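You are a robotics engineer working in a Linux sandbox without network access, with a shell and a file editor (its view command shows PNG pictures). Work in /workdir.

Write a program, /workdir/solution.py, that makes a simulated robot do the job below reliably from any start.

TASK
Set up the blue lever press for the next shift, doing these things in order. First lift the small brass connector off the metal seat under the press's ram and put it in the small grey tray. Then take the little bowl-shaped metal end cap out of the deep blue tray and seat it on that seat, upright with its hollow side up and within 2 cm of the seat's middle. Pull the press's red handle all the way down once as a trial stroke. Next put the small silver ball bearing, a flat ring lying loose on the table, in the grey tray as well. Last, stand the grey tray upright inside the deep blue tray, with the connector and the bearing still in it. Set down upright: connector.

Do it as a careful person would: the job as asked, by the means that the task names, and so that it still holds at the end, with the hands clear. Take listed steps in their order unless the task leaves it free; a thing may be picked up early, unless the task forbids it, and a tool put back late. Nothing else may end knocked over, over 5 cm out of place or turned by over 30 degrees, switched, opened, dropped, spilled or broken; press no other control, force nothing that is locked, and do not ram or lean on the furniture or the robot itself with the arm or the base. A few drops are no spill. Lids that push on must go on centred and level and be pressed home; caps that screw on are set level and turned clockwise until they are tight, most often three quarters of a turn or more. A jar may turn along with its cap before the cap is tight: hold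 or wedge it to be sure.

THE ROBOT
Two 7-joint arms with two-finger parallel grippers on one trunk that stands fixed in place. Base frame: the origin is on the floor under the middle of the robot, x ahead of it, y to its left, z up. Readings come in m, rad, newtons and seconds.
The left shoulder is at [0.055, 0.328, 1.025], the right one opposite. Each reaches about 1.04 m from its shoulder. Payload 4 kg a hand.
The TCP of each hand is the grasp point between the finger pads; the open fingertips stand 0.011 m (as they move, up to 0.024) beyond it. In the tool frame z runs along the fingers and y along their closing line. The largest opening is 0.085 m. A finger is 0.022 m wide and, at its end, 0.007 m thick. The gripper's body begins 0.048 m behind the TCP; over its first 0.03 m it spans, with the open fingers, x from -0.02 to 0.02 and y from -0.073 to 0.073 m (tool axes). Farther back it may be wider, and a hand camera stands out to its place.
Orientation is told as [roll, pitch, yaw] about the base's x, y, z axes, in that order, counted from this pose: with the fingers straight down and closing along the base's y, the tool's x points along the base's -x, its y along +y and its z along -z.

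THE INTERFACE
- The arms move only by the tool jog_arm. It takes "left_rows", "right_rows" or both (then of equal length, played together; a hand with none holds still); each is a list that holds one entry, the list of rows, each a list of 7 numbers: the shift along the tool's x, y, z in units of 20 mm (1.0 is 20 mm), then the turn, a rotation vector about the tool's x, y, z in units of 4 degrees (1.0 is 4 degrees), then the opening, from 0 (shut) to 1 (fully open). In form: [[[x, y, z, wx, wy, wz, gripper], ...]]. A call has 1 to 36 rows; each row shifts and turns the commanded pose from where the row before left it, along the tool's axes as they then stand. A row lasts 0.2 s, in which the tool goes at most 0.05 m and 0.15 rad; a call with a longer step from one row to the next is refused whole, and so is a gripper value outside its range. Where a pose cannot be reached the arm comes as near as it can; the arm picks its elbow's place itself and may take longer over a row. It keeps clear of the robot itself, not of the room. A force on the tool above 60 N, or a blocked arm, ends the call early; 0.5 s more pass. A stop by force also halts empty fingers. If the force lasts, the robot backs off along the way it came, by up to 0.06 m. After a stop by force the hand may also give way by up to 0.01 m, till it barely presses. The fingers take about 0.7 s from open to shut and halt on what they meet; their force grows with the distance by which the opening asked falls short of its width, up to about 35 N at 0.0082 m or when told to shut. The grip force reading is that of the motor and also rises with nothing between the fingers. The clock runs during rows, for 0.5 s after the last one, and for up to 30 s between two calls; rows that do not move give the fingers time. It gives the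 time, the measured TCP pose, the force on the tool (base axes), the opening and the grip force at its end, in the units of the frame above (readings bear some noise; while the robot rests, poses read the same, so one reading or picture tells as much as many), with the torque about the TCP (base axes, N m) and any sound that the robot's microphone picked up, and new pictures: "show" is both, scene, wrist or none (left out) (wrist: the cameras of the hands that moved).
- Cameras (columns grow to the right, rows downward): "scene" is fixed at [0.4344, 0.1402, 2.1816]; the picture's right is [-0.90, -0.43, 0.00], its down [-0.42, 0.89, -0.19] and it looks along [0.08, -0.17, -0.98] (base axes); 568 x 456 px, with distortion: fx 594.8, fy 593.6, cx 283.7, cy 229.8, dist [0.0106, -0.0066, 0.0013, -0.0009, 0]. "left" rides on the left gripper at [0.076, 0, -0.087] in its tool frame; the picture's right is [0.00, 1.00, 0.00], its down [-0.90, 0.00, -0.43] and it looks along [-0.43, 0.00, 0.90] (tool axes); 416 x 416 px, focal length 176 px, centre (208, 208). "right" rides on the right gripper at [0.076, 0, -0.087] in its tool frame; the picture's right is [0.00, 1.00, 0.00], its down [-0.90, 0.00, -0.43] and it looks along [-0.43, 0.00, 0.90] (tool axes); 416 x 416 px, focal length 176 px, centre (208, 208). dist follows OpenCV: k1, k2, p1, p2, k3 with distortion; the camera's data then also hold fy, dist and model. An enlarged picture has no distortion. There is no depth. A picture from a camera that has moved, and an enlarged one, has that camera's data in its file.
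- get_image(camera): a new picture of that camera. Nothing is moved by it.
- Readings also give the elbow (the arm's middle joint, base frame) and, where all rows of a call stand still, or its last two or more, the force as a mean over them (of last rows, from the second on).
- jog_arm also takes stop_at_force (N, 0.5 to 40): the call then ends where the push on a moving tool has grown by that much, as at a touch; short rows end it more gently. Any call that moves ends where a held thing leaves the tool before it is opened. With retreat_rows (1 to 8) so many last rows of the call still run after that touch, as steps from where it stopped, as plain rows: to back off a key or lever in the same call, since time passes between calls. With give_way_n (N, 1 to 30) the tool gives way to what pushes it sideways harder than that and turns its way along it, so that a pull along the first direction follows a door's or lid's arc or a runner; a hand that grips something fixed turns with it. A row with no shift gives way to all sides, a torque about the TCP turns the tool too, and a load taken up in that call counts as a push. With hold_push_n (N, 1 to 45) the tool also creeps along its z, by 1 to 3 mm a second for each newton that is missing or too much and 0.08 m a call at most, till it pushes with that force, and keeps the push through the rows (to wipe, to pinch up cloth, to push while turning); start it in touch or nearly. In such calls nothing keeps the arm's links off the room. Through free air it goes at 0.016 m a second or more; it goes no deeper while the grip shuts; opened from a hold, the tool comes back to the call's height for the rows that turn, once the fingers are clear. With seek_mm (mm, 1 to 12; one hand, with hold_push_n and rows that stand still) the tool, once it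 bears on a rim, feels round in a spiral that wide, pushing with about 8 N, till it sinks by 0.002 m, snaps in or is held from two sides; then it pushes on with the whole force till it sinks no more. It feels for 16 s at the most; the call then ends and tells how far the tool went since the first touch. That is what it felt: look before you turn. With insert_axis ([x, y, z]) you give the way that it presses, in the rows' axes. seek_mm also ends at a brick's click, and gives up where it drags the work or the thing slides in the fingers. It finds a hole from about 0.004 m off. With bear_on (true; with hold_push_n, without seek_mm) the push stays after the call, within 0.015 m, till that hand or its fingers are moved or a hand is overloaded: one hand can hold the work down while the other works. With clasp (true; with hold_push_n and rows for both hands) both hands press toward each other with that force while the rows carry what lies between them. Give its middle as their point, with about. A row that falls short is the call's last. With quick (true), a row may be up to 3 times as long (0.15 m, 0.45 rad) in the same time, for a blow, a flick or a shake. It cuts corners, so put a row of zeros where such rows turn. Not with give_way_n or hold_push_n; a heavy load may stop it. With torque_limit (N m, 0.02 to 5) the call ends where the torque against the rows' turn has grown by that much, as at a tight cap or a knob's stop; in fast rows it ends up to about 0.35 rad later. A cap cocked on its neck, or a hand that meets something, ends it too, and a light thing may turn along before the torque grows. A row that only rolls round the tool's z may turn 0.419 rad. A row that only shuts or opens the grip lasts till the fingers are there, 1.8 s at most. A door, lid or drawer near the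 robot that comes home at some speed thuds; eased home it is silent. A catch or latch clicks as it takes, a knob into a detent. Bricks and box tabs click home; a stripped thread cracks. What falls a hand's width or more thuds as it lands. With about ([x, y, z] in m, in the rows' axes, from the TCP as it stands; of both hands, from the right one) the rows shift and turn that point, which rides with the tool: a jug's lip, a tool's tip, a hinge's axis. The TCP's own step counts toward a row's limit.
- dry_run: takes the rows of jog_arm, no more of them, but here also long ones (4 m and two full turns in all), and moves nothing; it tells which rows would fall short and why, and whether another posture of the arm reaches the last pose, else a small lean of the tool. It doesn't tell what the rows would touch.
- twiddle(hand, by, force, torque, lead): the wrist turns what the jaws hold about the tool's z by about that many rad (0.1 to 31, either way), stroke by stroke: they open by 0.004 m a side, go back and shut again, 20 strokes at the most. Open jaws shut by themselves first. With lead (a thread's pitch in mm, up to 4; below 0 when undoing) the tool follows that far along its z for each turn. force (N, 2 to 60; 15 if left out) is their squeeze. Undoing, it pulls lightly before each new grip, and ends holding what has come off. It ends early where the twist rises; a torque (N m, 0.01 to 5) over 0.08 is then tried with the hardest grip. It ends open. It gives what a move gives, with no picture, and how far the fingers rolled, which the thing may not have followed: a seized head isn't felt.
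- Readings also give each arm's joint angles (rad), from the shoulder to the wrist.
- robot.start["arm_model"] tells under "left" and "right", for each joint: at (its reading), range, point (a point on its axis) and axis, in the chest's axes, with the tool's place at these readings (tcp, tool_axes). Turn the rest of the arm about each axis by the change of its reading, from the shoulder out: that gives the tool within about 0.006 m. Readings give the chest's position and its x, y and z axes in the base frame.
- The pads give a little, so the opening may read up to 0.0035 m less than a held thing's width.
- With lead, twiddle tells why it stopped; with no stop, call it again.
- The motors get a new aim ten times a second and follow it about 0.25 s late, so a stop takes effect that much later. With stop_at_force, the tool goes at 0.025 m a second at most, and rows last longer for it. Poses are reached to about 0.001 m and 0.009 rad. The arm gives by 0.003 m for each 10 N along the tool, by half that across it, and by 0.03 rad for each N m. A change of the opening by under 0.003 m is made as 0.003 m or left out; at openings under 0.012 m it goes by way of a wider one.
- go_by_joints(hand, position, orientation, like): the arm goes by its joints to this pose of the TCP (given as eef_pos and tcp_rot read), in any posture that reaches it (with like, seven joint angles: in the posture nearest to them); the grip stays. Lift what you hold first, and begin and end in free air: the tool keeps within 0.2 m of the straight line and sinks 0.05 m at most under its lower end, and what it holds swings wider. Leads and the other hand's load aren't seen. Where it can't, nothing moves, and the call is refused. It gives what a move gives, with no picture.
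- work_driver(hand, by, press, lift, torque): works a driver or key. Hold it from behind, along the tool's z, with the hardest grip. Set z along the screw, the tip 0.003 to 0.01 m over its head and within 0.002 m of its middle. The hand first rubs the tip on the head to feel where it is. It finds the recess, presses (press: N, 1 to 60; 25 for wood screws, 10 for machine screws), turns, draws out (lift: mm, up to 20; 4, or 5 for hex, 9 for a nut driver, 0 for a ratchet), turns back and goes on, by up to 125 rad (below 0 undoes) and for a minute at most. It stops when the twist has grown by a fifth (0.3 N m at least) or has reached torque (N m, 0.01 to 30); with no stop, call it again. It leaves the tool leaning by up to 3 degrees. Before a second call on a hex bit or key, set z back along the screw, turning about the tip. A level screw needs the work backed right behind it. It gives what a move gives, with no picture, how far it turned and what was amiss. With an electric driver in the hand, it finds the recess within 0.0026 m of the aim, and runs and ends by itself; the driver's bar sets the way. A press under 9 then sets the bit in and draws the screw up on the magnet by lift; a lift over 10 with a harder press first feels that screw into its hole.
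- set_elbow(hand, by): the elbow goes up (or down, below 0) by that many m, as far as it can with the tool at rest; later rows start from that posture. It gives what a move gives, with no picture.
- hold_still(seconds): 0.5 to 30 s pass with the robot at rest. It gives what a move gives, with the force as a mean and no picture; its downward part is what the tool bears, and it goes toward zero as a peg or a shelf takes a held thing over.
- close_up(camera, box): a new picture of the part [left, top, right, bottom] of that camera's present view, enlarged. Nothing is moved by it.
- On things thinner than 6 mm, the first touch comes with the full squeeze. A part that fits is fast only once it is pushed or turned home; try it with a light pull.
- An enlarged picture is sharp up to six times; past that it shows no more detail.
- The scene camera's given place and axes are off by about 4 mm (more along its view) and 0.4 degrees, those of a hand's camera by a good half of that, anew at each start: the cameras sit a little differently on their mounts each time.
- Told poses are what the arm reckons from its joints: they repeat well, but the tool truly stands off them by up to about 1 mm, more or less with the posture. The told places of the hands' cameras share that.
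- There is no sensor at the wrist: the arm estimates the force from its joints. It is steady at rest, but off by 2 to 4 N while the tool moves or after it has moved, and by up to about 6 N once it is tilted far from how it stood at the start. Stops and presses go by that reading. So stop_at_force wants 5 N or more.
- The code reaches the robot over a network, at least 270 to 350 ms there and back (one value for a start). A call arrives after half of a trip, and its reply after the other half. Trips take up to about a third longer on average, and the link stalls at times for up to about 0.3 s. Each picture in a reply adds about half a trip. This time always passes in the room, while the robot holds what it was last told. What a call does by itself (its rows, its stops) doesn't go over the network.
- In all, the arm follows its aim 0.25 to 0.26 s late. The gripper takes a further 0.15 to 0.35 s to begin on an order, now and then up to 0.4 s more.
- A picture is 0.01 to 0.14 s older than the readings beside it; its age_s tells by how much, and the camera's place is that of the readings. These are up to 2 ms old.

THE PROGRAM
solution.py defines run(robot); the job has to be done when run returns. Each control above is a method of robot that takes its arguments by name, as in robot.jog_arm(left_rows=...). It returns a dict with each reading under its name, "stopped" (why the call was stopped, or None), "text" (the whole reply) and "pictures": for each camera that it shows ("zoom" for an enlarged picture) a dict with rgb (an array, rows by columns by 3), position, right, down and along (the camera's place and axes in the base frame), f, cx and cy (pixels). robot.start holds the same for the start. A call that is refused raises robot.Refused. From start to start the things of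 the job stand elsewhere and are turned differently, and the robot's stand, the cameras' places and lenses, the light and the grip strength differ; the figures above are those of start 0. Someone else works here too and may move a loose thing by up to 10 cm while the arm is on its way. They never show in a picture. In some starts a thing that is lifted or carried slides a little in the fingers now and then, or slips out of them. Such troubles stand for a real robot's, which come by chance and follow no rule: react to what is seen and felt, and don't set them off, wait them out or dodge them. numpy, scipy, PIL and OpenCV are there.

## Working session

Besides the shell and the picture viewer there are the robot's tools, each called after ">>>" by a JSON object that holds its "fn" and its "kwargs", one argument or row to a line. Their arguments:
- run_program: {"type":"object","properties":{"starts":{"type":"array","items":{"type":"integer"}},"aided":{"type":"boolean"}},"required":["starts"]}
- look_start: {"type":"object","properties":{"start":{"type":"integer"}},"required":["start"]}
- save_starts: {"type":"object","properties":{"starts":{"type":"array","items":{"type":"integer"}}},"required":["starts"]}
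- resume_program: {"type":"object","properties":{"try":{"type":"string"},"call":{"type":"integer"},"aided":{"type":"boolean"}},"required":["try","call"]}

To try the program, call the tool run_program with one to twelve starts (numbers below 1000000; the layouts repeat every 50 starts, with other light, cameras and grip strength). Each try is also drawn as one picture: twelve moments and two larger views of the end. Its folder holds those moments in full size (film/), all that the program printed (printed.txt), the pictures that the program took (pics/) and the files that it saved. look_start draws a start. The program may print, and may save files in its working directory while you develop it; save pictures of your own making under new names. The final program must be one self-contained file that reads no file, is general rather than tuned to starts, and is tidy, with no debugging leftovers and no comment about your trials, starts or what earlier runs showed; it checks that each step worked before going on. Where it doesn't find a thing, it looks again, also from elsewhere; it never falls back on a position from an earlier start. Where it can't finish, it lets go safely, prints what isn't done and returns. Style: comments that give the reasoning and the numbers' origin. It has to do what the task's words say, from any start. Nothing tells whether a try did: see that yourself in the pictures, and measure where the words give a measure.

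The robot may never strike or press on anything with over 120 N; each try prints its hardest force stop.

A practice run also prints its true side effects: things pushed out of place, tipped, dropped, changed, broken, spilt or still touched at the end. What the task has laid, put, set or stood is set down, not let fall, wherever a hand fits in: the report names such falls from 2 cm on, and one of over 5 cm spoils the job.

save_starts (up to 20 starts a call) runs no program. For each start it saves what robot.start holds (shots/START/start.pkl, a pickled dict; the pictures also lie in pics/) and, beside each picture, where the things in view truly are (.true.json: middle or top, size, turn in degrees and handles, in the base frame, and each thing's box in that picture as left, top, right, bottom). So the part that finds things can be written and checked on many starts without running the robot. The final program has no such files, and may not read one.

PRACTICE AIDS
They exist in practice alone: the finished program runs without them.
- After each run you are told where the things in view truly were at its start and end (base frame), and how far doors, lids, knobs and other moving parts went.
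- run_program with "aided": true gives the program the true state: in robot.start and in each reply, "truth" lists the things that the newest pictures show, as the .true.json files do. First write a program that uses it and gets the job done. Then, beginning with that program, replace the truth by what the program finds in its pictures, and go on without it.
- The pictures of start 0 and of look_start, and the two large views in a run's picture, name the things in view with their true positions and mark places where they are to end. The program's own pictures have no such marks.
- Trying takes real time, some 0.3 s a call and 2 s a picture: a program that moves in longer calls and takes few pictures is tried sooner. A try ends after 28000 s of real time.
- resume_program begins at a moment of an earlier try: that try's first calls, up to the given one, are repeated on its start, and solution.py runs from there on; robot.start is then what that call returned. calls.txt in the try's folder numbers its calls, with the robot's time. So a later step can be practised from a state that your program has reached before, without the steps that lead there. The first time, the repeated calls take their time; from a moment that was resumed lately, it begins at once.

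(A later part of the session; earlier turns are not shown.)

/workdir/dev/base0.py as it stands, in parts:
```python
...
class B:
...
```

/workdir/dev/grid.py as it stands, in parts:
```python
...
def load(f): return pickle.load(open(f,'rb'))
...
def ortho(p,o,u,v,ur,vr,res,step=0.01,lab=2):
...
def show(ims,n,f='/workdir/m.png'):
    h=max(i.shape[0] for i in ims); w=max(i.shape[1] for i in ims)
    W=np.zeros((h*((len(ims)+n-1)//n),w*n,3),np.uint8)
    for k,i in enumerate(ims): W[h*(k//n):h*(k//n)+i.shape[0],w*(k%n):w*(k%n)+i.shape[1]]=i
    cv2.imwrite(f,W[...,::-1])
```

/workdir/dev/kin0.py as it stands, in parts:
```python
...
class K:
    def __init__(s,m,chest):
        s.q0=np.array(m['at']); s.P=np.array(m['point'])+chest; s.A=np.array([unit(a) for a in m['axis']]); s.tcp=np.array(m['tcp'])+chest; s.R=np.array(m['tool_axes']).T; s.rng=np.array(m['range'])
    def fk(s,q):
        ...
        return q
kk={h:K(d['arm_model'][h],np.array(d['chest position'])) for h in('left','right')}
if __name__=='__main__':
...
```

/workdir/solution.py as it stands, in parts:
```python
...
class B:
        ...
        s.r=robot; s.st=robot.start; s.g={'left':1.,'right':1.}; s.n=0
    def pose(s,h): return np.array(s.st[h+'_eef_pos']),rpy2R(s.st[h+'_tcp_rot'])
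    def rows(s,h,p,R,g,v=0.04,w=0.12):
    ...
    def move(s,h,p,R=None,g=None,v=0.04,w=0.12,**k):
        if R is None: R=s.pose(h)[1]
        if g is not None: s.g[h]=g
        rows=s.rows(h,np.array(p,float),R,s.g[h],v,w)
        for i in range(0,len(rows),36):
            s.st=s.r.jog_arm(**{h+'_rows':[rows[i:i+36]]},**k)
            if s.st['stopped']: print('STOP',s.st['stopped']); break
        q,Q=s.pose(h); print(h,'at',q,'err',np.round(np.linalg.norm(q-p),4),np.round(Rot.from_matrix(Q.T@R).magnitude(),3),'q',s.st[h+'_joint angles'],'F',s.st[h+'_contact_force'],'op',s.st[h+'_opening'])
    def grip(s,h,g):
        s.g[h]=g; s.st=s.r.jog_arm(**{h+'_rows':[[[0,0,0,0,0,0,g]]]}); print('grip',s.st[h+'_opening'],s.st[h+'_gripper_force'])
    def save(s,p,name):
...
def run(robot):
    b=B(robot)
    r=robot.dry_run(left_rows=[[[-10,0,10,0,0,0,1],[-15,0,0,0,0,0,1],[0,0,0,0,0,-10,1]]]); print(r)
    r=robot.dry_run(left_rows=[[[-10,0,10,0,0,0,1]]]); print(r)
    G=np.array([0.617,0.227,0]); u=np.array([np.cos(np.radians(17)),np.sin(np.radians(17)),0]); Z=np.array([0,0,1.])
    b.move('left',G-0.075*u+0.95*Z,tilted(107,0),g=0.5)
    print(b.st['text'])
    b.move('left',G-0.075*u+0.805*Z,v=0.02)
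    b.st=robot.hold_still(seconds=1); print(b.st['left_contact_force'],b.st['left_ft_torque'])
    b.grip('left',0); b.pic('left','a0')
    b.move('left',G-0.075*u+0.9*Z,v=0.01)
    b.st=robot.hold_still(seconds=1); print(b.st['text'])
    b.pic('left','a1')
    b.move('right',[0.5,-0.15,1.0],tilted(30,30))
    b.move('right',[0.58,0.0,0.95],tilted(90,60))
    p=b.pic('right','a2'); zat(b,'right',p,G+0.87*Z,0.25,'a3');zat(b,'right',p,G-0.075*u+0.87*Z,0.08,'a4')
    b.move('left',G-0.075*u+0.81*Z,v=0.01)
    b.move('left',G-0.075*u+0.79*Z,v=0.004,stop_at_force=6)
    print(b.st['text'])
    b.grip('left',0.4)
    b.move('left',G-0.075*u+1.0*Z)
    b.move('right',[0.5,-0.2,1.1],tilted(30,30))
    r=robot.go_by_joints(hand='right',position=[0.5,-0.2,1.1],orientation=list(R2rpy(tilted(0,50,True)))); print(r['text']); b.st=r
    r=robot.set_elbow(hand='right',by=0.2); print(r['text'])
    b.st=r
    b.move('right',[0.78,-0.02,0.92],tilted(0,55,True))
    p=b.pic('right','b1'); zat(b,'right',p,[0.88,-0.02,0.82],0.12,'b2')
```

View /workdir/m.png

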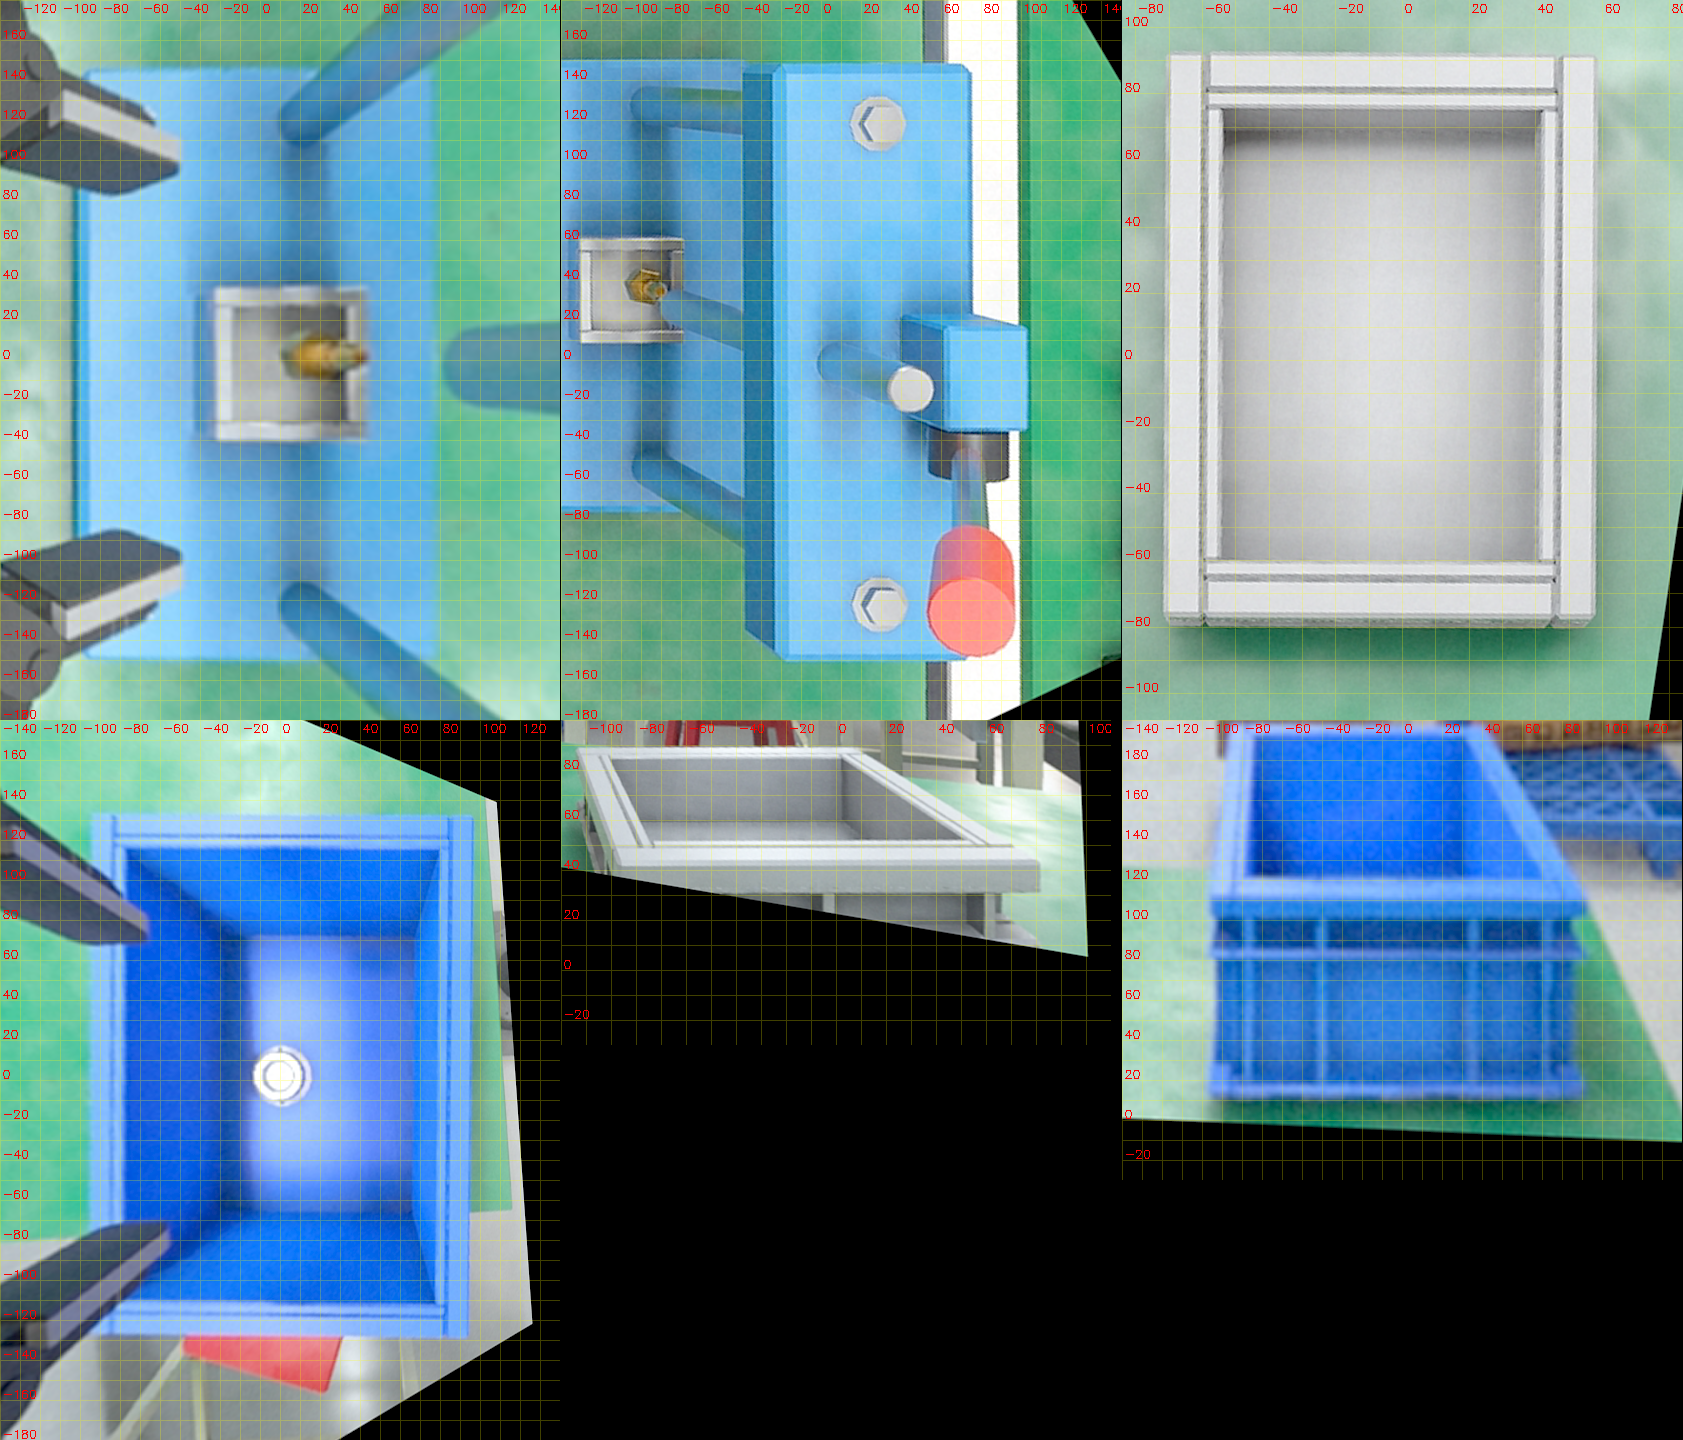

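```bash
cd /workdir/dev; cat > truth.py <<'E'
import json,pickle,numpy as np
def start(s): return pickle.load(open(f'/workdir/shots/{s}/start.pkl','rb'))
def truth(s):
    T={}
    for c in ['scene','left','right']:
        for t in json.load(open(f'/workdir/shots/{s}/pics/000_{c}.true.json'))['things']: T.setdefault(t['name'],t)
    def f(n,d=0): t=T[n]; p=t.get('centre',t.get('top')); return np.array([p[0],p[1],np.radians(t['yaw']+d)])
    return dict(press=f('lever press nest',90),connector=f('hose connector'),blue=f('end cap tray inside'),grey=f('ball bearing tray'),cap=f('end cap'),bearing=f('ball bearing'))
E
python3 -c "
from grid import *
from truth import *
A=[];pts=[]
for s in range(30):
    T=truth(s);p=start(s)['pictures']['scene'];x,y,a=T['press'];u=np.array([np.cos(a),np.sin(a),0]);v=np.array([-u[1],u[0],0])
    A.append(ortho(p,[x,y,0.75],u,v,(-0.9,0.4),(-0.7,0.7),0.0012,0.05,2))
    for n,c in [('blue',(0,0,255)),('grey',(255,255,255)),('bearing',(255,0,0))]:
        d=np.r_[T[n][:2]-[x,y],0]; pts.append((d@u,d@v,c))
im=np.median(A,0).astype(np.uint8)
for a,b,c in pts: cv2.circle(im,(int((a+0.9)/0.0012),int((0.7-b)/0.0012)),4,c,-1)
show([im],1)"
```

```text
(no output)
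```

View /workdir/m.png

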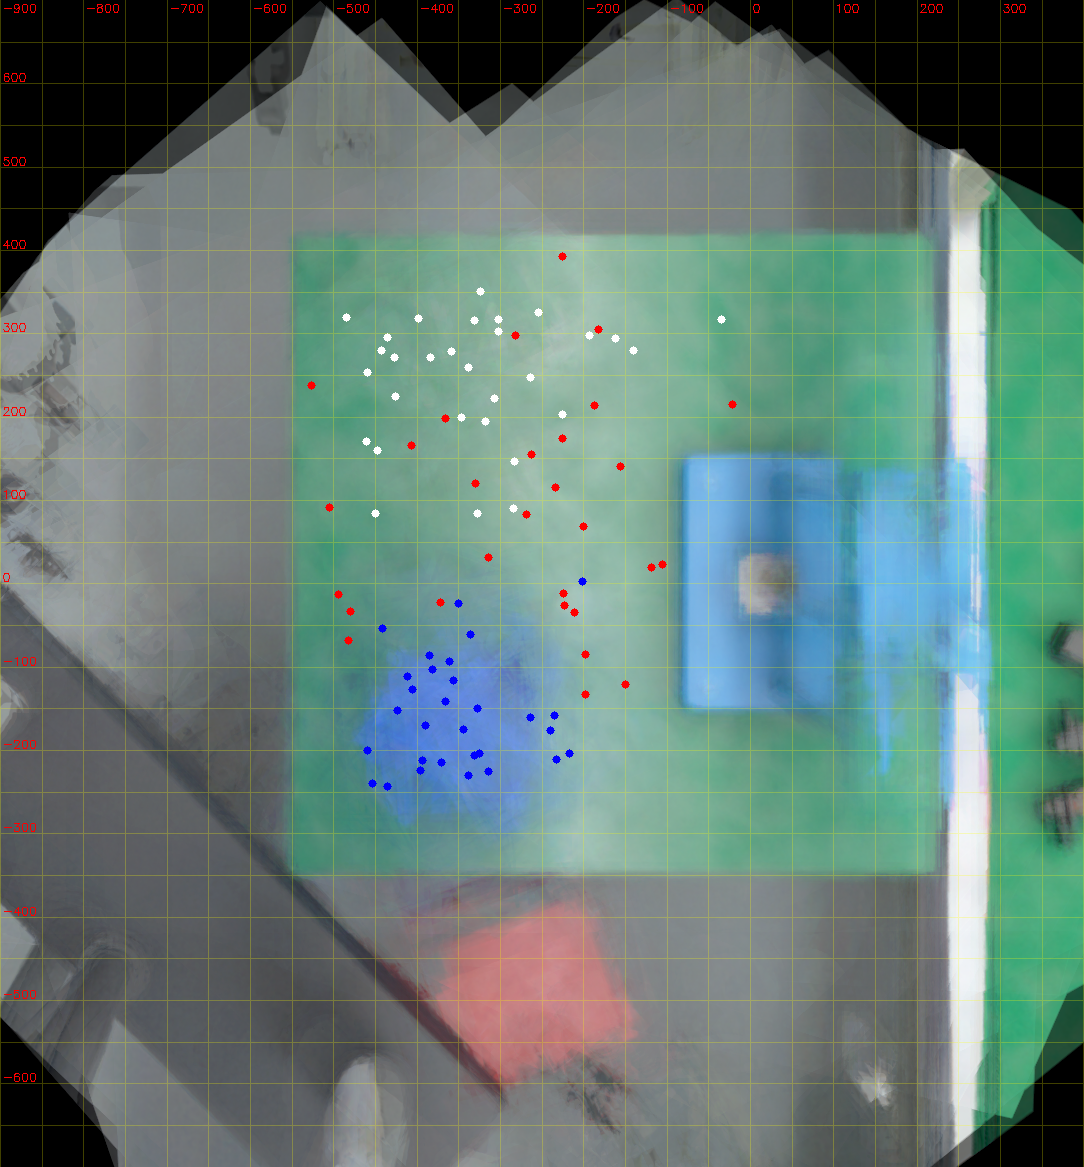

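```bash
cd /workdir/dev; cat > p1_core.py <<'E'
import itertools

import cv2
import numpy as np
from scipy.spatial.transform import Rotation

# ---------------------------------------------------------------------------
# Sizes (m), measured on enlarged pictures of the equipment.  A place on the
# table is (x, y, yaw).  The press's own axes start at the seat's middle, with
# x running from the press's front to its back and y to the left.
# ---------------------------------------------------------------------------
TABLE_Z = 0.750
TABLE_SPAN = np.array([[-0.55, -0.35], [0.22, 0.42]])   # in the press's axes
PLATE_Z, PLATE_HALF = 0.790, (0.090, 0.150)             # the press's base plate
SEAT_Z, SEAT_HALF, POCKET_HALF, SEAT_RIM = 0.810, 0.034, 0.026, 0.005
RAM_Z, RAM_RADIUS = 0.897, 0.011
BEAM_LOW, BEAM_HIGH = np.array([-0.035, -0.150, 1.080]), np.array([0.065, 0.150, 1.130])
PIVOT = np.array([0.050, -0.040, 1.160])                # the lever's, axis along y
LEVER_REST, LEVER_SWEEP = np.radians(25.6), np.radians(80.0)   # from upright
HANDLE_FROM, HANDLE_TO, HANDLE_RADIUS = 0.232, 0.322, 0.015    # along the lever

TRAY_HALF = {"blue": np.array([0.130, 0.095]), "grey": np.array([0.085, 0.065])}
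TRAY_HEIGHT = {"blue": 0.110, "grey": 0.045}
TRAY_RIM, TRAY_FLOOR = 0.017, 0.007

# Round parts, as (radius, from height, to height) of each cylinder.
PART_SHAPE = {
    "connector": [(0.0115, 0.0, 0.010), (0.0055, 0.010, 0.036)],
    "cap": [(0.0235, 0.0, 0.003), (0.018, 0.003, 0.016)],
    "bearing": [(0.011, 0.0, 0.007)],
}

UP = np.array([0.0, 0.0, 1.0])
TOOL_DOWN = np.diag([-1.0, 1.0, -1.0])   # the tool's axes at zero roll, pitch and yaw
MAX_OPENING = 0.085


class Setback(Exception):
    """A step did not go as planned; the caller looks again and tries anew."""


# ---------------------------------------------------------------------------
# Poses are 4 x 4 matrices, singly or stacked.
# ---------------------------------------------------------------------------
def unit(v):
    v = np.asarray(v, float)
    return v / np.linalg.norm(v, axis=-1, keepdims=True)


def wrap(angle, period=2 * np.pi):
    return (angle + period / 2) % period - period / 2


def turn(rotvec):
    rotvec = np.asarray(rotvec, float)
    return Rotation.from_rotvec(rotvec.reshape(-1, 3)).as_matrix().reshape(rotvec.shape + (3,))


def rotvec_of(R):
    return Rotation.from_matrix(R.reshape(-1, 3, 3)).as_rotvec().reshape(R.shape[:-1])


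def pose(R=np.eye(3), p=np.zeros(3)):
    R, p = np.asarray(R, float), np.asarray(p, float)
    T = np.zeros(np.broadcast_shapes(R.shape[:-2], p.shape[:-1]) + (4, 4))
    T[..., :3, :3], T[..., :3, 3], T[..., 3, 3] = R, p, 1.0
    return T


def standing(place, z=0.0):
    """The pose of an upright thing at (x, y, yaw) with its foot at height z."""
    place = np.asarray(place, float)
    return pose(turn(place[..., 2:3] * UP), place * [1, 1, 0] + z * UP)


def place_of(T):
    return np.array([T[0, 3], T[1, 3], np.arctan2(T[1, 0], T[0, 0])])


def apply(T, points):
    return np.asarray(points, float) @ np.swapaxes(T[..., :3, :3], -1, -2) + (
        T[..., None, :3, 3] if np.ndim(points) > 1 else T[..., :3, 3])


def shifted(T, by):
    return pose(T[..., :3, :3], T[..., :3, 3] + by)


def leaning(heading, lean, camera_up):
    """Tool axes with a level closing line and fingers that point down and toward a heading."""
    R = turn(heading * UP) @ turn([0.0, -lean, 0.0]) @ TOOL_DOWN
    return R @ np.diag([-1.0, -1.0, 1.0]) if camera_up else R


def between(A, B, step=0.02, angle=0.1):
    """Even poses on the straight way from A (left out) to B."""
    spin = rotvec_of(B[:3, :3] @ A[:3, :3].T)
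    shift = B[:3, 3] - A[:3, 3]
    n = int(np.ceil(max(np.linalg.norm(shift) / step, np.linalg.norm(spin) / angle, 1e-6)))
    s = np.arange(1, n + 1)[:, None] / n
    return pose(turn(s * spin) @ A[:3, :3], A[:3, 3] + s * shift)


def through(corners, step=0.02, angle=0.1):
    legs = [between(A, B, step, angle) for A, B in zip(corners[:-1], corners[1:])]
    return np.concatenate([corners[0][None]] + legs)


def polyline(corners, spacing):
    corners = np.asarray(corners, float)
    legs = [np.linspace(a, b, int(np.linalg.norm(b - a) / spacing) + 1, endpoint=False)
            for a, b in zip(corners[:-1], corners[1:])]
    return np.concatenate(legs + [corners[-1:]])


def rectangle(half, z):
    return np.array([[sx * half[0], sy * half[1], z]
                     for sx, sy in ((1, 1), (-1, 1), (-1, -1), (1, -1), (1, 1))])


def circle(radius, z, n):
    a = (np.arange(n) + 0.5) * 2 * np.pi / n
    return np.stack([radius * np.cos(a), radius * np.sin(a), np.full(n, z)], -1)


def box_corners(low, high):
    return np.array(list(itertools.product(*zip(low, high))))


def box_edges(low, high, spacing):
    corners = box_corners(low, high)
    return np.concatenate([polyline([a, b], spacing) for a, b in itertools.combinations(corners, 2)
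                           if np.count_nonzero(a != b) == 1])


def grid(*axes):
    return np.stack(np.meshgrid(*axes, indexing="ij"), -1).reshape(-1, len(axes))


# ---------------------------------------------------------------------------
# The arm's kinematics.  Predicting the joints lets a grip be chosen so that
# the whole carry stays clear of joint limits and of the furniture.
# ---------------------------------------------------------------------------
class Arm:
    def __init__(self, model, chest):
        self.at = np.array(model["at"])
        self.limits = np.array(model["range"])
        self.points = apply(chest, model["point"])
        self.axes = unit(model["axis"]) @ chest[:3, :3].T
        self.tool = chest @ pose(Rotation.from_matrix(np.array(model["tool_axes"]).T).as_matrix(),
                                 model["tcp"])
        cross = np.cross(np.eye(3), self.axes[:, None])
        self.cross, self.cross2 = cross, cross @ cross
        # With all joints at zero the arm stands straight up, and its axes alternate z, y, z ...
        straight, points, axes = (a[0] for a in self.forward(np.zeros((1, 7))))
        self.straight = straight[:3, :3]
        self.signs = np.sign(axes[:, 1] + axes[:, 2])
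        self.shoulder = points[1]
        self.upper, self.fore = points[3, 2] - points[1, 2], points[5, 2] - points[3, 2]
        self.hand = straight[2, 3] - points[5, 2]

    def forward(self, q):
        """Tool poses, and each joint's point and axis, for rows of joint angles."""
        R, t = np.eye(3)[None], np.zeros((1, 3))
        points, axes = np.empty((2, len(q), 7, 3))
        for i in range(7):
            points[:, i], axes[:, i] = R @ self.points[i] + t, R @ self.axes[i]
            a = (q[:, i] - self.at[i])[:, None, None]
            R = R @ (np.eye(3) + np.sin(a) * self.cross[i] + (1 - np.cos(a)) * self.cross2[i])
            t = points[:, i] - R @ self.points[i]
        return pose(R, t) @ self.tool, points, axes

    def solve(self, q, T, rounds=3):
        """Least joint motion to the pose T, which is also how jog_arm moves the elbow."""
        for _ in range(rounds):
            now, points, axes = self.forward(q)
            spin = 0.5 * np.cross(now[:, :3, :3], T[..., :3, :3], axis=-2).sum(-1)
            miss = np.concatenate([T[..., :3, 3] - now[:, :3, 3], spin], -1)
            J = np.concatenate([np.cross(axes, now[:, None, :3, 3] - points), axes], -1)
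            pull = np.linalg.solve(np.swapaxes(J, 1, 2) @ J + 1e-5 * np.eye(6), miss[..., None])
            q = q + np.clip((J @ pull)[..., 0], -0.4, 0.4)
        return q, np.linalg.norm(miss, axis=-1)

    def stretch(self, T):
        """How far the wrist is from the shoulder, as a share of the straight arm."""
        wrist = T[..., :3, 3] - self.hand * T[..., :3, 2]
        return np.linalg.norm(wrist - self.shoulder, axis=-1) / (self.upper + self.fore)

    def postures(self, T):
        """Joint angles that reach T: elbow up or to a side, shoulder and wrist either way."""
        line = T[:3, 3] - self.hand * T[:3, 2] - self.shoulder
        span = np.linalg.norm(line)
        bend = (span ** 2 - self.upper ** 2 - self.fore ** 2) / (2 * self.upper * self.fore)
        if abs(bend) >= 1:
            return np.zeros((0, 7))
        bend, along = np.arccos(bend), line / span
        rise = np.arcsin(self.fore * np.sin(bend) / span)
        out = turn(np.radians(np.arange(-75, 76, 15))[:, None] * along) @ unit(UP - along[2] * along)
        z = np.cos(rise) * along + np.sin(rise) * out
        x = np.sin(rise) * along - np.cos(rise) * out
        upper = np.stack([x, np.cross(z, x), z], -1)
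        wrist = np.swapaxes(upper @ turn([0, bend, 0]), 1, 2) @ T[:3, :3] @ self.straight.T

        def both_ways(R):
            a = np.stack([np.arctan2(R[:, 1, 2], R[:, 0, 2]), np.arccos(np.clip(R[:, 2, 2], -1, 1)),
                          np.arctan2(R[:, 2, 1], -R[:, 2, 0])], -1)
            return a, wrap(a * [1, -1, 1] + [np.pi, 0, np.pi])

        q = np.concatenate([np.column_stack([a, np.full(len(a), bend), b])
                            for a in both_ways(upper) for b in both_ways(wrist)])
        q, miss = self.solve(q * self.signs, T, 5)
        return q[(miss < 1e-3) & (self.slack(q) > 0)]

    def slack(self, q):
        return np.minimum(q - self.limits[:, 0], self.limits[:, 1] - q).min(-1)

    def track(self, q, path):
        """Joint angles (posture, step, joint) along a path, and which postures keep up with it."""
        steps, good = [], np.ones(len(q), bool)
        for T in path:
            q, miss = self.solve(q, T)
            steps.append(q)
            good &= miss < 2e-3
        return np.stack(steps, 1), good

    def balls(self, q):
        """Centres of balls of LINK_RADIUS that cover the upper arm and the forearm."""
        points = self.forward(q)[1]
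        s = np.linspace(0, 1, 6)[:, None]
        return np.concatenate([points[:, None, 1] * (1 - s) + points[:, None, 3] * s,
                               points[:, None, 3] * (1 - s[1:]) + points[:, None, 5] * s[1:]], 1)


LINK_RADIUS = 0.055


# ---------------------------------------------------------------------------
# The hand's shape in tool axes, measured on pictures from the other hand.
# ---------------------------------------------------------------------------
PAD_HALF, PAD_THICK, PAD_LONG = 0.011, 0.0065, 0.0375


def tip_reach(width):
    """How far the fingertips stand beyond the TCP; they swing forward as they shut."""
    return float(np.interp(width, [0.0, 0.020, 0.035, 0.050, 0.070, 0.085],
                           [0.0242, 0.0243, 0.0233, 0.0213, 0.0165, 0.011]))


def finger_outlines(width):
    """(y, z) corners and half width in x of one finger's pad, back, outer and inner link."""
    y, z = width / 2, tip_reach(width)
    knuckle = (0.063 + 0.12 * width, -0.068 - 0.29 * width)
    return [
        ([(y, z - PAD_LONG), (y, z), (y + PAD_THICK, z), (y + PAD_THICK, z - 0.007)], PAD_HALF),
        ([(y + PAD_THICK, z - 0.007), (y + 0.013, z - 0.010), (y + 0.013, z - 0.040)], PAD_HALF),
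        ([(y, z - 0.040), (y + 0.013, z - 0.040), (y + 0.032, z - 0.046), knuckle, (0.042, -0.095)], 0.014),
        ([(y + 0.003, z - 0.045), (0.008, -0.078), (0.022, -0.085), (y + 0.016, z - 0.050)], 0.020),
    ]


def finger_points(outline, half, spacing):
    line = polyline(outline, spacing)
    return [np.column_stack([np.full(len(line), x), side * line[:, 0], line[:, 1]])
            for side in (-1, 1) for x in (-half, half)]


PALM = ([-0.018, -0.030, -0.100], [0.018, 0.030, -0.048])
HAND_BODY = np.concatenate([
    box_edges(*PALM, 0.012),
    box_edges([-0.055, -0.016, -0.122], [-0.030, 0.016, -0.085], 0.006),    # box opposite the camera
    apply(pose(turn([0, np.radians(-25.5), 0]), [0.083, 0, -0.099]),        # camera
          box_edges([-0.012, -0.016, -0.013], [0.012, 0.016, 0.013], 0.006)),
    polyline([[0.037, 0, -0.123], [0.072, 0, -0.107]], 0.006),              # its bracket
    box_edges([0.035, -0.045, -0.168], [0.081, 0.045, -0.143], 0.010),      # housing on the wrist
    circle(0.039, -0.102, 28),
])
WRIST_BALLS = np.array([[0, 0, z, 0.040] for z in np.arange(-0.135, -0.27, -0.015)] + [[0, 0, -0.31, 0.060]])


def hand_cloud(width):
    """Points on the fingers, which may come near a floor, and balls on all the rest."""
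    parts = [np.concatenate(finger_points(*o, 0.006)) for o in finger_outlines(width)]
    rest = np.concatenate(parts[2:] + [HAND_BODY])
    return np.concatenate(parts[:2]), np.concatenate([np.column_stack([rest, np.zeros(len(rest))]), WRIST_BALLS])


def thing_cloud(name):
    if name in TRAY_HALF:
        return np.concatenate([polyline(rectangle(TRAY_HALF[name], z), 0.01) for z in (0, TRAY_HEIGHT[name])])
    return np.concatenate([circle(r, z, 12) for r, *heights in PART_SHAPE[name] for z in heights])


# ---------------------------------------------------------------------------
# Where everything stands, and how near a hand or an arm comes to it.
# ---------------------------------------------------------------------------
def box_distance(points, low, high):
    d = np.maximum(np.float32(low) - points, points - np.float32(high))
    x, y, z = d[..., 0], d[..., 1], d[..., 2]
    outside = np.sqrt(np.maximum(x, 0) ** 2 + np.maximum(y, 0) ** 2 + np.maximum(z, 0) ** 2)
    return outside + np.minimum(np.maximum(np.maximum(x, y), z), 0)


def rod_distance(points, a, b, radius):
    d, line = points - np.float32(a), np.float32(np.subtract(b, a))
    d = d - np.clip(d @ line / (line @ line), 0, 1)[..., None] * line
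    return np.sqrt(np.einsum("...i,...i", d, d)) - radius


def lever_point(angle, reach):
    return PIVOT + reach * np.array([-np.sin(angle), 0.0, np.cos(angle)])


class Bench:
    """The press's pose and each loose thing's (origin at the middle of its foot)."""

    def __init__(self, press, things=()):
        self.press, self.things = press, dict(things)

    def without(self, *names):
        return Bench(self.press, {n: T for n, T in self.things.items() if n not in names})

    def having(self, name, T):
        return Bench(self.press, {**self.things, name: T})

    def on_table(self, points, margin=0.0):
        local = apply(np.linalg.inv(self.press), points)[..., :2]
        return np.all((local > TABLE_SPAN[0] + margin) & (local < TABLE_SPAN[1] - margin), -1)

    def distance(self, points, floors=True, lever=True):
        """From each point to the nearest solid; floors are the table, the seat and the trays' bottoms."""
        def local(T):
            return (points - np.float32(T[:3, 3])) @ np.float32(T[:3, :3])

        points = np.float32(points)
        p = local(self.press)
        mirrored = np.stack([p[..., 0], np.abs(p[..., 1]), p[..., 2]], -1)
        found = [
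            box_distance(p, (-PLATE_HALF[0], -PLATE_HALF[1], 0), (*PLATE_HALF, PLATE_Z)),
            box_distance(p, BEAM_LOW, BEAM_HIGH + 0.012 * UP),                 # with its nuts
            box_distance(p, (-0.012, -0.057, 1.1), (0.075, 0.027, 1.215)),     # head and ram's top
            rod_distance(mirrored, (0.015, 0.12, PLATE_Z), (0.015, 0.12, 1.1), 0.013),
            rod_distance(p, (0, 0, RAM_Z + RAM_RADIUS / 2), (0, 0, 1.1), RAM_RADIUS),
            TABLE_SPAN[1, 0] - p[..., 0],                                      # conveyor and its posts
        ]
        if lever:
            found.append(rod_distance(p, PIVOT, lever_point(LEVER_REST, HANDLE_TO), HANDLE_RADIUS))
        if floors:
            found.append(p[..., 2] - TABLE_Z - TRAY_FLOOR)
            found.append(box_distance(p, (-SEAT_HALF, -SEAT_HALF, 0), (SEAT_HALF, SEAT_HALF, SEAT_Z + SEAT_RIM)))
        for name, T in self.things.items():
            p = local(T)
            if name in TRAY_HALF:
                half = TRAY_HALF[name]
                inside = np.minimum(half[0] - np.abs(p[..., 0]), half[1] - np.abs(p[..., 1])) - TRAY_RIM
                outer = box_distance(p, (*-half, -1), (*half, TRAY_HEIGHT[name]))
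                found.append(np.where(inside > 0, np.hypot(inside, np.maximum(outer, 0)), outer))
            else:
                r, top = PART_SHAPE[name][0][0], PART_SHAPE[name][-1][2]
                found.append(box_distance(p, (-r, -r, 0), (r, r, top)))
        return np.min(found, 0)

    def room(self, poses, width, load=None, lever=True):
        """The least gap at each tool pose; load holds points of a carried thing in tool axes."""
        fingers, rest = hand_cloud(width)
        if load is not None:
            fingers = np.concatenate([fingers, load])
        gaps = []
        for part in np.array_split(poses, len(poses) // 64 + 1):
            gaps.append(np.minimum(self.distance(apply(part, fingers), False, lever).min(-1),
                                   (self.distance(apply(part, rest[:, :3]), True, lever) - rest[:, 3]).min(-1)))
        return np.concatenate(gaps)
E
cat > t_kin.py <<'E'
from p1_core import *
from truth import *
import time
np.set_printoptions(precision=3,suppress=True,linewidth=200)
d=start(0); ch=pose(np.array(d['chest axes']).T,d['chest position'])
for h in('left','right'):
    A=Arm(d['arm_model'][h],ch); print(A.signs,A.upper,A.fore,A.hand,A.shoulder)
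    T=pose(leaning(0.2,0.9,True),[0.8,0.0,0.85]); t=time.time(); q=A.postures(T); print(len(q),time.time()-t); print(q[::4])
    print(np.abs(A.forward(q)[0]-T).max())
T=truth(0); B=Bench(standing(T['press']),{n:standing(T[n],0.75) for n in('blue','grey','bearing')})
P=np.array([pose(leaning(0,np.radians(l),u),[0.875,-0.02,0.835]) for u in(0,1) for l in range(30,70,5)])
t=time.time();print(B.room(P,0.05),time.time()-t, [len(a) for a in hand_cloud(0.05)])
P=np.repeat(P,60,0);t=time.time();B.room(P,0.05);print(len(P),time.time()-t)
p=d['pictures']['scene']
for uv,z in[((497,376),0.74),((497,376),0.70),((510,228),0.74),((478,170),0.74),((355,450),0.74)]:
    r=p['along']+(uv[0]-p['cx'])/p['f']*p['right']+(uv[1]-p['cy'])/p['f']*p['down']; print(p['position']+r*(z-p['position'][2])/r[2])
E
python3 t_kin.py
```

```text
[-1.  1.  1.  1.  1.  1.  1.] 0.4207334153922049 0.3143991992570898 0.30950022613387906 [0.06  0.335 1.025]
40 0.0019421577453613281
[[ 0.219  1.45  -1.338  1.074  2.264  1.397 -1.618]
 [ 0.518  1.107 -0.289  1.091  1.47   0.821 -1.799]
 [ 0.995  1.201  0.847  1.122 -0.075  0.406 -0.984]
 [ 0.253  1.341 -1.095  1.078 -1.07  -1.269  1.437]
 [ 0.647  1.081  0.007  1.102 -1.921 -0.668  1.391]
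 [ 1.117  1.403  1.342  1.128  2.148 -0.577  2.724]
 [-2.777 -1.149  2.574  1.117  1.698  0.945 -1.805]
 [-2.2   -1.207 -2.316  1.082 -0.074  0.406 -0.956]
 [-2.94  -1.329  2.047  1.128 -1.062 -1.254  1.427]
 [-2.405 -1.095 -2.848  1.096 -2.243 -0.511  1.557]]
1.1102230246251565e-15
[ 1.  1. -1.  1. -1.  1. -1.] 0.42079324088918013 0.3144355165790915 0.3095003980809208 [ 0.06  -0.335  1.025]
36 0.0016322135925292969
[[ 1.084  1.384  1.373  1.387 -1.957  0.664  0.806]
 [ 0.653  0.987  0.269  1.364  2.002  0.099 -2.368]
 [ 0.099  1.177 -0.874  1.336  2.052  0.773 -1.647]
 [ 1.033  1.251  1.14   1.382  1.263 -0.486 -2.214]
 [ 0.505  0.978 -0.008  1.358 -1.289 -0.255  1.089]
 [ 0.025  1.297 -1.121  1.334 -0.981 -0.933  1.613]
 [-2.242 -1.15  -2.25   1.339 -1.811  0.33   1.06 ]
 [-2.978 -1.064  2.542  1.374  1.993  0.577 -1.789]
 [-2.36  -1.056 -2.53   1.342  1.293 -0.149 -1.848]]
2.3323010189812976e-12
[-0.011 -0.002  0.007  0.015  0.02   0.017  0.015  0.012 -0.009 -0.008 -0.008 -0.01   0.     0.011  0.015  0.012] 0.0035638809204101562 [84, 547]
960 0.1587214469909668
[-0.051 -0.01   0.74 ]
[-0.064 -0.014  0.7  ]
[ 0.051 -0.355  0.74 ]
[ 0.177 -0.46   0.74 ]
[0.184 0.285 0.74 ]
```

```bash
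cd /workdir/dev; cat > p2_rig.py <<'E'


# ---------------------------------------------------------------------------
# Moving the robot.
# ---------------------------------------------------------------------------
HANDS = ("left", "right")
JOINT_SLACK = 0.10    # rad kept from every limit, so that the arm follows the predicted path
SWING_ROOM = 0.035    # gap kept during free swings, whose path is known least well


class Rig:
    def __init__(self, robot):
        self.robot, self.state = robot, robot.start
        chest = pose(np.array(self.state["chest axes"]).T, self.state["chest position"])
        self.arms = {h: Arm(self.state["arm_model"][h], chest) for h in HANDS}
        self.asked = {h: MAX_OPENING for h in HANDS}
        self.random = np.random.default_rng(0)

    def tool(self, hand):
        R = Rotation.from_euler("xyz", self.state[hand + "_tcp_rot"]).as_matrix() @ TOOL_DOWN
        return pose(R, self.state[hand + "_eef_pos"])

    def joints(self, hand):
        return np.array(self.state[hand + "_joint angles"])

    def opening(self, hand):
        return self.state[hand + "_opening"]

    def force(self, hand):
        return np.array(self.state[hand + "_contact_force"])

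    def rows(self, hand, poses):
        rows, last = [], self.tool(hand)
        for T in poses:
            step = np.linalg.inv(last) @ T
            rows.append([*map(float, step[:3, 3] / 0.02),
                         *map(float, np.degrees(rotvec_of(step[:3, :3])) / 4), self.asked[hand] / MAX_OPENING])
            last = T
        return rows

    def play(self, hand, poses, **options):
        """Runs through the poses, one a row.  Returns why it was stopped, or None."""
        for first in range(0, len(poses), 36):
            rows = self.rows(hand, poses[first:first + 36])
            self.state = self.robot.jog_arm(**{hand + "_rows": [rows]}, **options)
            if self.state["stopped"]:
                return self.state["stopped"]
        return None

    def move(self, hand, *corners, step=0.02, angle=0.08, **options):
        return self.play(hand, through([self.tool(hand), *corners], step, angle)[1:], **options)

    def grip(self, hand, width):
        self.asked[hand] = float(np.clip(width, 0.0, MAX_OPENING))
        self.play(hand, [self.tool(hand)])
        return self.opening(hand)

    def body(self, hand, q):
        """Centres of balls that cover an arm with its hand, and their radii."""
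        arm = self.arms[hand]
        ends = np.array([[0, 0, -0.03, 0.08], [0.03, 0, -0.12, 0.08], [0, 0, -0.21, 0.05]])
        balls = arm.balls(q)
        return (np.concatenate([balls, apply(arm.forward(q)[0], ends[:, :3])], 1),
                np.concatenate([np.full(balls.shape[1], LINK_RADIUS), ends[:, 3]]))

    def arm_room(self, hand, q, bench, other=None, lever=True):
        """For rows of joint angles: the gap from the arm to the bench and to the rest of the robot."""
        centres, radii = self.body(hand, q)
        links = centres[:, 2:-3]
        gaps = [bench.distance(links, lever=lever).min(-1) - LINK_RADIUS,
                1.80 - centres[..., 2].max(-1),                                    # lamps, scene camera
                (rod_distance(centres, (-0.05, 0, 0), (-0.05, 0, 2.5), 0.035) - radii).min(-1)]   # mast
        for arm in self.arms.values():                                            # the arms' own posts
            gaps.append((rod_distance(centres[:, -5:], arm.shoulder - UP, arm.shoulder, 0.055) - radii[-5:]).min(-1))
        twin = HANDS[1 - HANDS.index(hand)]
        theirs, their_radii = self.body(twin, (self.joints(twin) if other is None else other)[None])
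        apart = np.linalg.norm(centres[:, :, None] - theirs[0], axis=-1) - radii[:, None] - their_radii
        return np.min(gaps + [apart.min((1, 2))], 0)

    def swing_room(self, hand, q, bench):
        tool_room = bench.room(self.arms[hand].forward(q)[0], max(self.asked[hand], self.opening(hand)))
        return np.minimum(tool_room, self.arm_room(hand, q, bench))

    def route(self, hand, goal, bench):
        """Joint angles to pass through on a clear way to goal, the shortest that is found."""
        arm, start = self.arms[hand], self.joints(hand)
        ends = self.swing_room(hand, np.array([start, goal]), bench)

        def clear(a, b):
            q = np.linspace(a, b, int(np.abs(b - a).max() / 0.05) + 2)
            # Near the two ends the gap may be as small as it is there, but has to open up.
            need = np.minimum(SWING_ROOM, np.minimum(ends[0] + 0.05 * np.abs(q - start).max(1),
                                                     ends[1] + 0.05 * np.abs(q - goal).max(1)) - 0.004)
            return all(np.all(self.swing_room(hand, q[k], bench) >= need[k])
                       for k in (slice(None, None, 6), slice(None)))

        def raised(q, by):
            q = q[None]
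            for T in between(arm.forward(q)[0][0], shifted(arm.forward(q)[0][0], by)):
                nearer, miss = arm.solve(q, T)
                if miss[0] > 2e-3 or arm.slack(nearer)[0] < 0.03:
                    break
                q = nearer
            return q[0]

        def drawn_in(q):
            return raised(q, 0.15 * UP + 0.10 * unit((arm.shoulder - arm.forward(q[None])[0][0, :3, 3]) * [1, 1, 0]))

        if clear(start, goal):
            return [goal]
        firsts = [[]] + [[q] for q in [drawn_in(start)] if clear(start, q)]
        lasts = [[]] + [[q] for q in [drawn_in(goal)] if clear(q, goal)]
        middles = (start + goal) / 2 + self.random.normal(size=(400, 7)) * np.linspace(0.2, 1.3, 400)[:, None]
        middles = middles[arm.slack(middles) > JOINT_SLACK]
        middles = middles[self.swing_room(hand, middles, bench) > 2 * SWING_ROOM]
        for middle in [[]] + [[q] for q in middles]:
            for first, last in itertools.product(firsts, lasts):
                inner = [(first or [start])[0], *middle, (last or [goal])[0]]
                if all(clear(a, b) for a, b in zip(inner[:-1], inner[1:])):
                    return first + middle + last + [goal]
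        raise Setback(f"no clear way for the {hand} arm")

    def swing(self, hand, goal, bench):
        """Goes to these joint angles, in legs short enough for go_by_joints to take them as they are."""
        arm = self.arms[hand]
        for corner in self.route(hand, goal, bench):
            start = self.joints(hand)
            legs = int(np.ceil(np.abs(corner - start).max() / 1.0 + 1e-9))
            for q in np.linspace(start, corner, legs + 1)[1:]:
                T = arm.forward(q[None])[0][0]
                angles = Rotation.from_matrix(T[:3, :3] @ TOOL_DOWN).as_euler("xyz")
                try:
                    self.state = self.robot.go_by_joints(hand=hand, position=T[:3, 3].tolist(),
                                                         orientation=angles.tolist(), like=q.tolist())
                except self.robot.Refused as why:
                    raise Setback(f"the {hand} arm refused a swing: {why}")
                if self.state["stopped"] or np.abs(self.joints(hand) - q).max() > 0.25:
                    raise Setback(f"the {hand} arm did not swing as planned: {self.state['stopped']}")
E
cat > x_util.py <<'E'

import pickle
np.set_printoptions(precision=4,suppress=True,linewidth=200)
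def tbench(rig):
    T={t['name']:t for t in rig.robot.get_image(camera='scene')['truth']}
    def f(n,d=0): t=T[n]; p=t.get('centre',t.get('top')); return np.array([p[0],p[1],np.radians(t['yaw']+d)])
    return Bench(standing(f('lever press nest',90)),dict(blue=standing(f('end cap tray inside'),0.75),grey=standing(f('ball bearing tray'),0.75),bearing=standing(f('ball bearing'),0.75)))
def best_q(rig,hand,path,B,lever=True):
    arm=rig.arms[hand]; q=arm.postures(path[0]); Q,good=arm.track(q,path)
    room=rig.arm_room(hand,Q.reshape(-1,7),B,lever=lever).reshape(Q.shape[:2]).min(1)
    sc=np.minimum(arm.slack(Q).min(1),0.4)+5*np.minimum(room,0.06)-10*~good-0.03*np.abs(q-rig.joints(hand)).sum(1)
    i=sc.argmax(); print('q',q[i],'end',Q[i,-1],'slack',arm.slack(Q[i]).min(),'room',room[i],good[i]); return q[i]
def rep(rig,h,tag='',T=None):
    s=rig.state
    e='' if T is None else 'err %s %s'%((rig.tool(h)[:3,3]-T[:3,3])*1000,rotvec_of(rig.tool(h)[:3,:3]@T[:3,:3].T))
    print(tag,s['t'],s[h+'_eef_pos'],e,'F',s[h+'_contact_force'],s[h+'_ft_torque'],'op',s[h+'_opening'],s[h+'_gripper_force'],s['stopped'],[l for l in s['text'].split('\n') if not l.startswith(('t:','left_','right_','chest')) and 'allow a turn' not in l])
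def snap(rig,cam,name,box=None):
    r=rig.robot.close_up(camera=cam,box=box) if box else rig.robot.get_image(camera=cam)
    p=dict(r['pictures']['zoom' if box else cam]); p['st']={k:v for k,v in rig.state.items() if k not in('pictures','text')}; p['truth']=r.get('truth')
    pickle.dump(p,open(name+'.pkl','wb')); cv2.imwrite(name+'.png',np.asarray(p['rgb'])[...,::-1]); return p
E
cat > x1.py <<'E'
def run(robot):
    rig=Rig(robot); B=tbench(rig); h='left'
    G=B.things['grey']; U=B.things['blue']
    grasp=pose(leaning(np.pi/2,0,False),[-0.0765,0,0.045-0.012+0.0243])
    g=G@grasp; pl=U@pose(turn(UP*np.pi),[-0.021,0,0.007])@grasp
    path=through([shifted(g,0.1*UP),g,shifted(g,0.13*UP),shifted(pl,0.123*UP),pl])
    print(B.without('grey').room(np.array([g,pl]),0.026))
    rig.grip(h,0.04)
    rig.swing(h,best_q(rig,h,path,B),B); rep(rig,h,'hover',path[0]); print(rig.joints(h))
    for i in range(2): rig.move(h,path[0]); rep(rig,h,'again',path[0])
    for i in range(2): rig.play(h,[rig.tool(h)]); rep(rig,h,'zero',path[0])
    rig.move(h,g); rep(rig,h,'down',g)
    rig.move(h,g); rep(rig,h,'down',g)
    rig.grip(h,0); rep(rig,h,'grip',g); snap(rig,h,'a0')
    rig.move(h,shifted(g,0.13*UP),step=0.01); rep(rig,h,'lift',shifted(g,0.13*UP))
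    print([t for t in snap(rig,h,'a1')['truth'] if 'bearing tray' in t['name']])
    rig.state=robot.hold_still(seconds=1); rep(rig,h)
    q=rig.joints('right').copy(); q[0]-=1.2
    rig.swing('right',q,B); print(rig.tool('right'))
    rig.move(h,shifted(pl,0.123*UP)); rep(rig,h,'over',shifted(pl,0.123*UP));print(rig.joints(h))
    print([t for t in snap(rig,h,'a2')['truth'] if 'bearing tray' in t['name']])
    rig.move(h,shifted(pl,0.025*UP),step=0.01,stop_at_force=8); rep(rig,h,'in',pl)
    snap(rig,h,'a3')
    rig.move(h,shifted(g,0.13*UP)) if False else None
    rig.move(h,shifted(pl,0.123*UP),shifted(g,0.13*UP),shifted(g,0.01*UP)); rep(rig,h,'back',g)
    rig.move(h,shifted(g,-0.01*UP),step=0.002,stop_at_force=5); rep(rig,h,'touch',g)
    rig.grip(h,0.04); rig.move(h,shifted(g,0.15*UP))
    q=rig.arms[h].at.copy(); q[0]-=1.2
    rig.swing(h,q,B); print(rig.tool(h))
    # handle
    h='right'; P=B.press
    def hp(a,k):
        # tool pitched forward, closing along the pivot axis
        R=leaning(0,np.radians(80)+k*(a-LEVER_REST),True)
        return P@pose(R,lever_point(a,0.27)-0.005*R[:,2])
    arc=np.array([hp(a,0.2) for a in LEVER_REST+np.radians(np.arange(0,81,2))])
    pre=shifted(arc[0],-0.07*arc[0][:3,2])
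    rig.swing(h,best_q(rig,h,np.concatenate([through([pre,arc[0]]),arc]),B),B); rep(rig,h,'pre',pre)
    snap(rig,h,'b0')
    rig.move(h,arc[0]); rep(rig,h,'at',arc[0]); rig.grip(h,0); rep(rig,h,'grip',arc[0]); snap(rig,h,'b1')
    for i in range(0,40,5):
        rig.play(h,arc[i+1:i+6]); rep(rig,h,'arc',arc[i+5])
        print([t['now'] for t in snap(rig,'scene','c%d'%(i//5))['truth'] if 'handle' in t['name']])
    snap(rig,h,'b2')
    rig.play(h,arc[::-1][1:21]); rep(rig,h,'half',arc[20])
    rig.play(h,arc[::-1][21:36]); rep(rig,h,'near',arc[5])
    rig.grip(h,0.085); rig.state=robot.hold_still(seconds=2)
    print([t['now'] for t in snap(rig,'scene','c8')['truth'] if 'handle' in t['name']])
E
cat p1_core.py p2_rig.py x_util.py x1.py > ../solution.py
```

```text
(no output)
```

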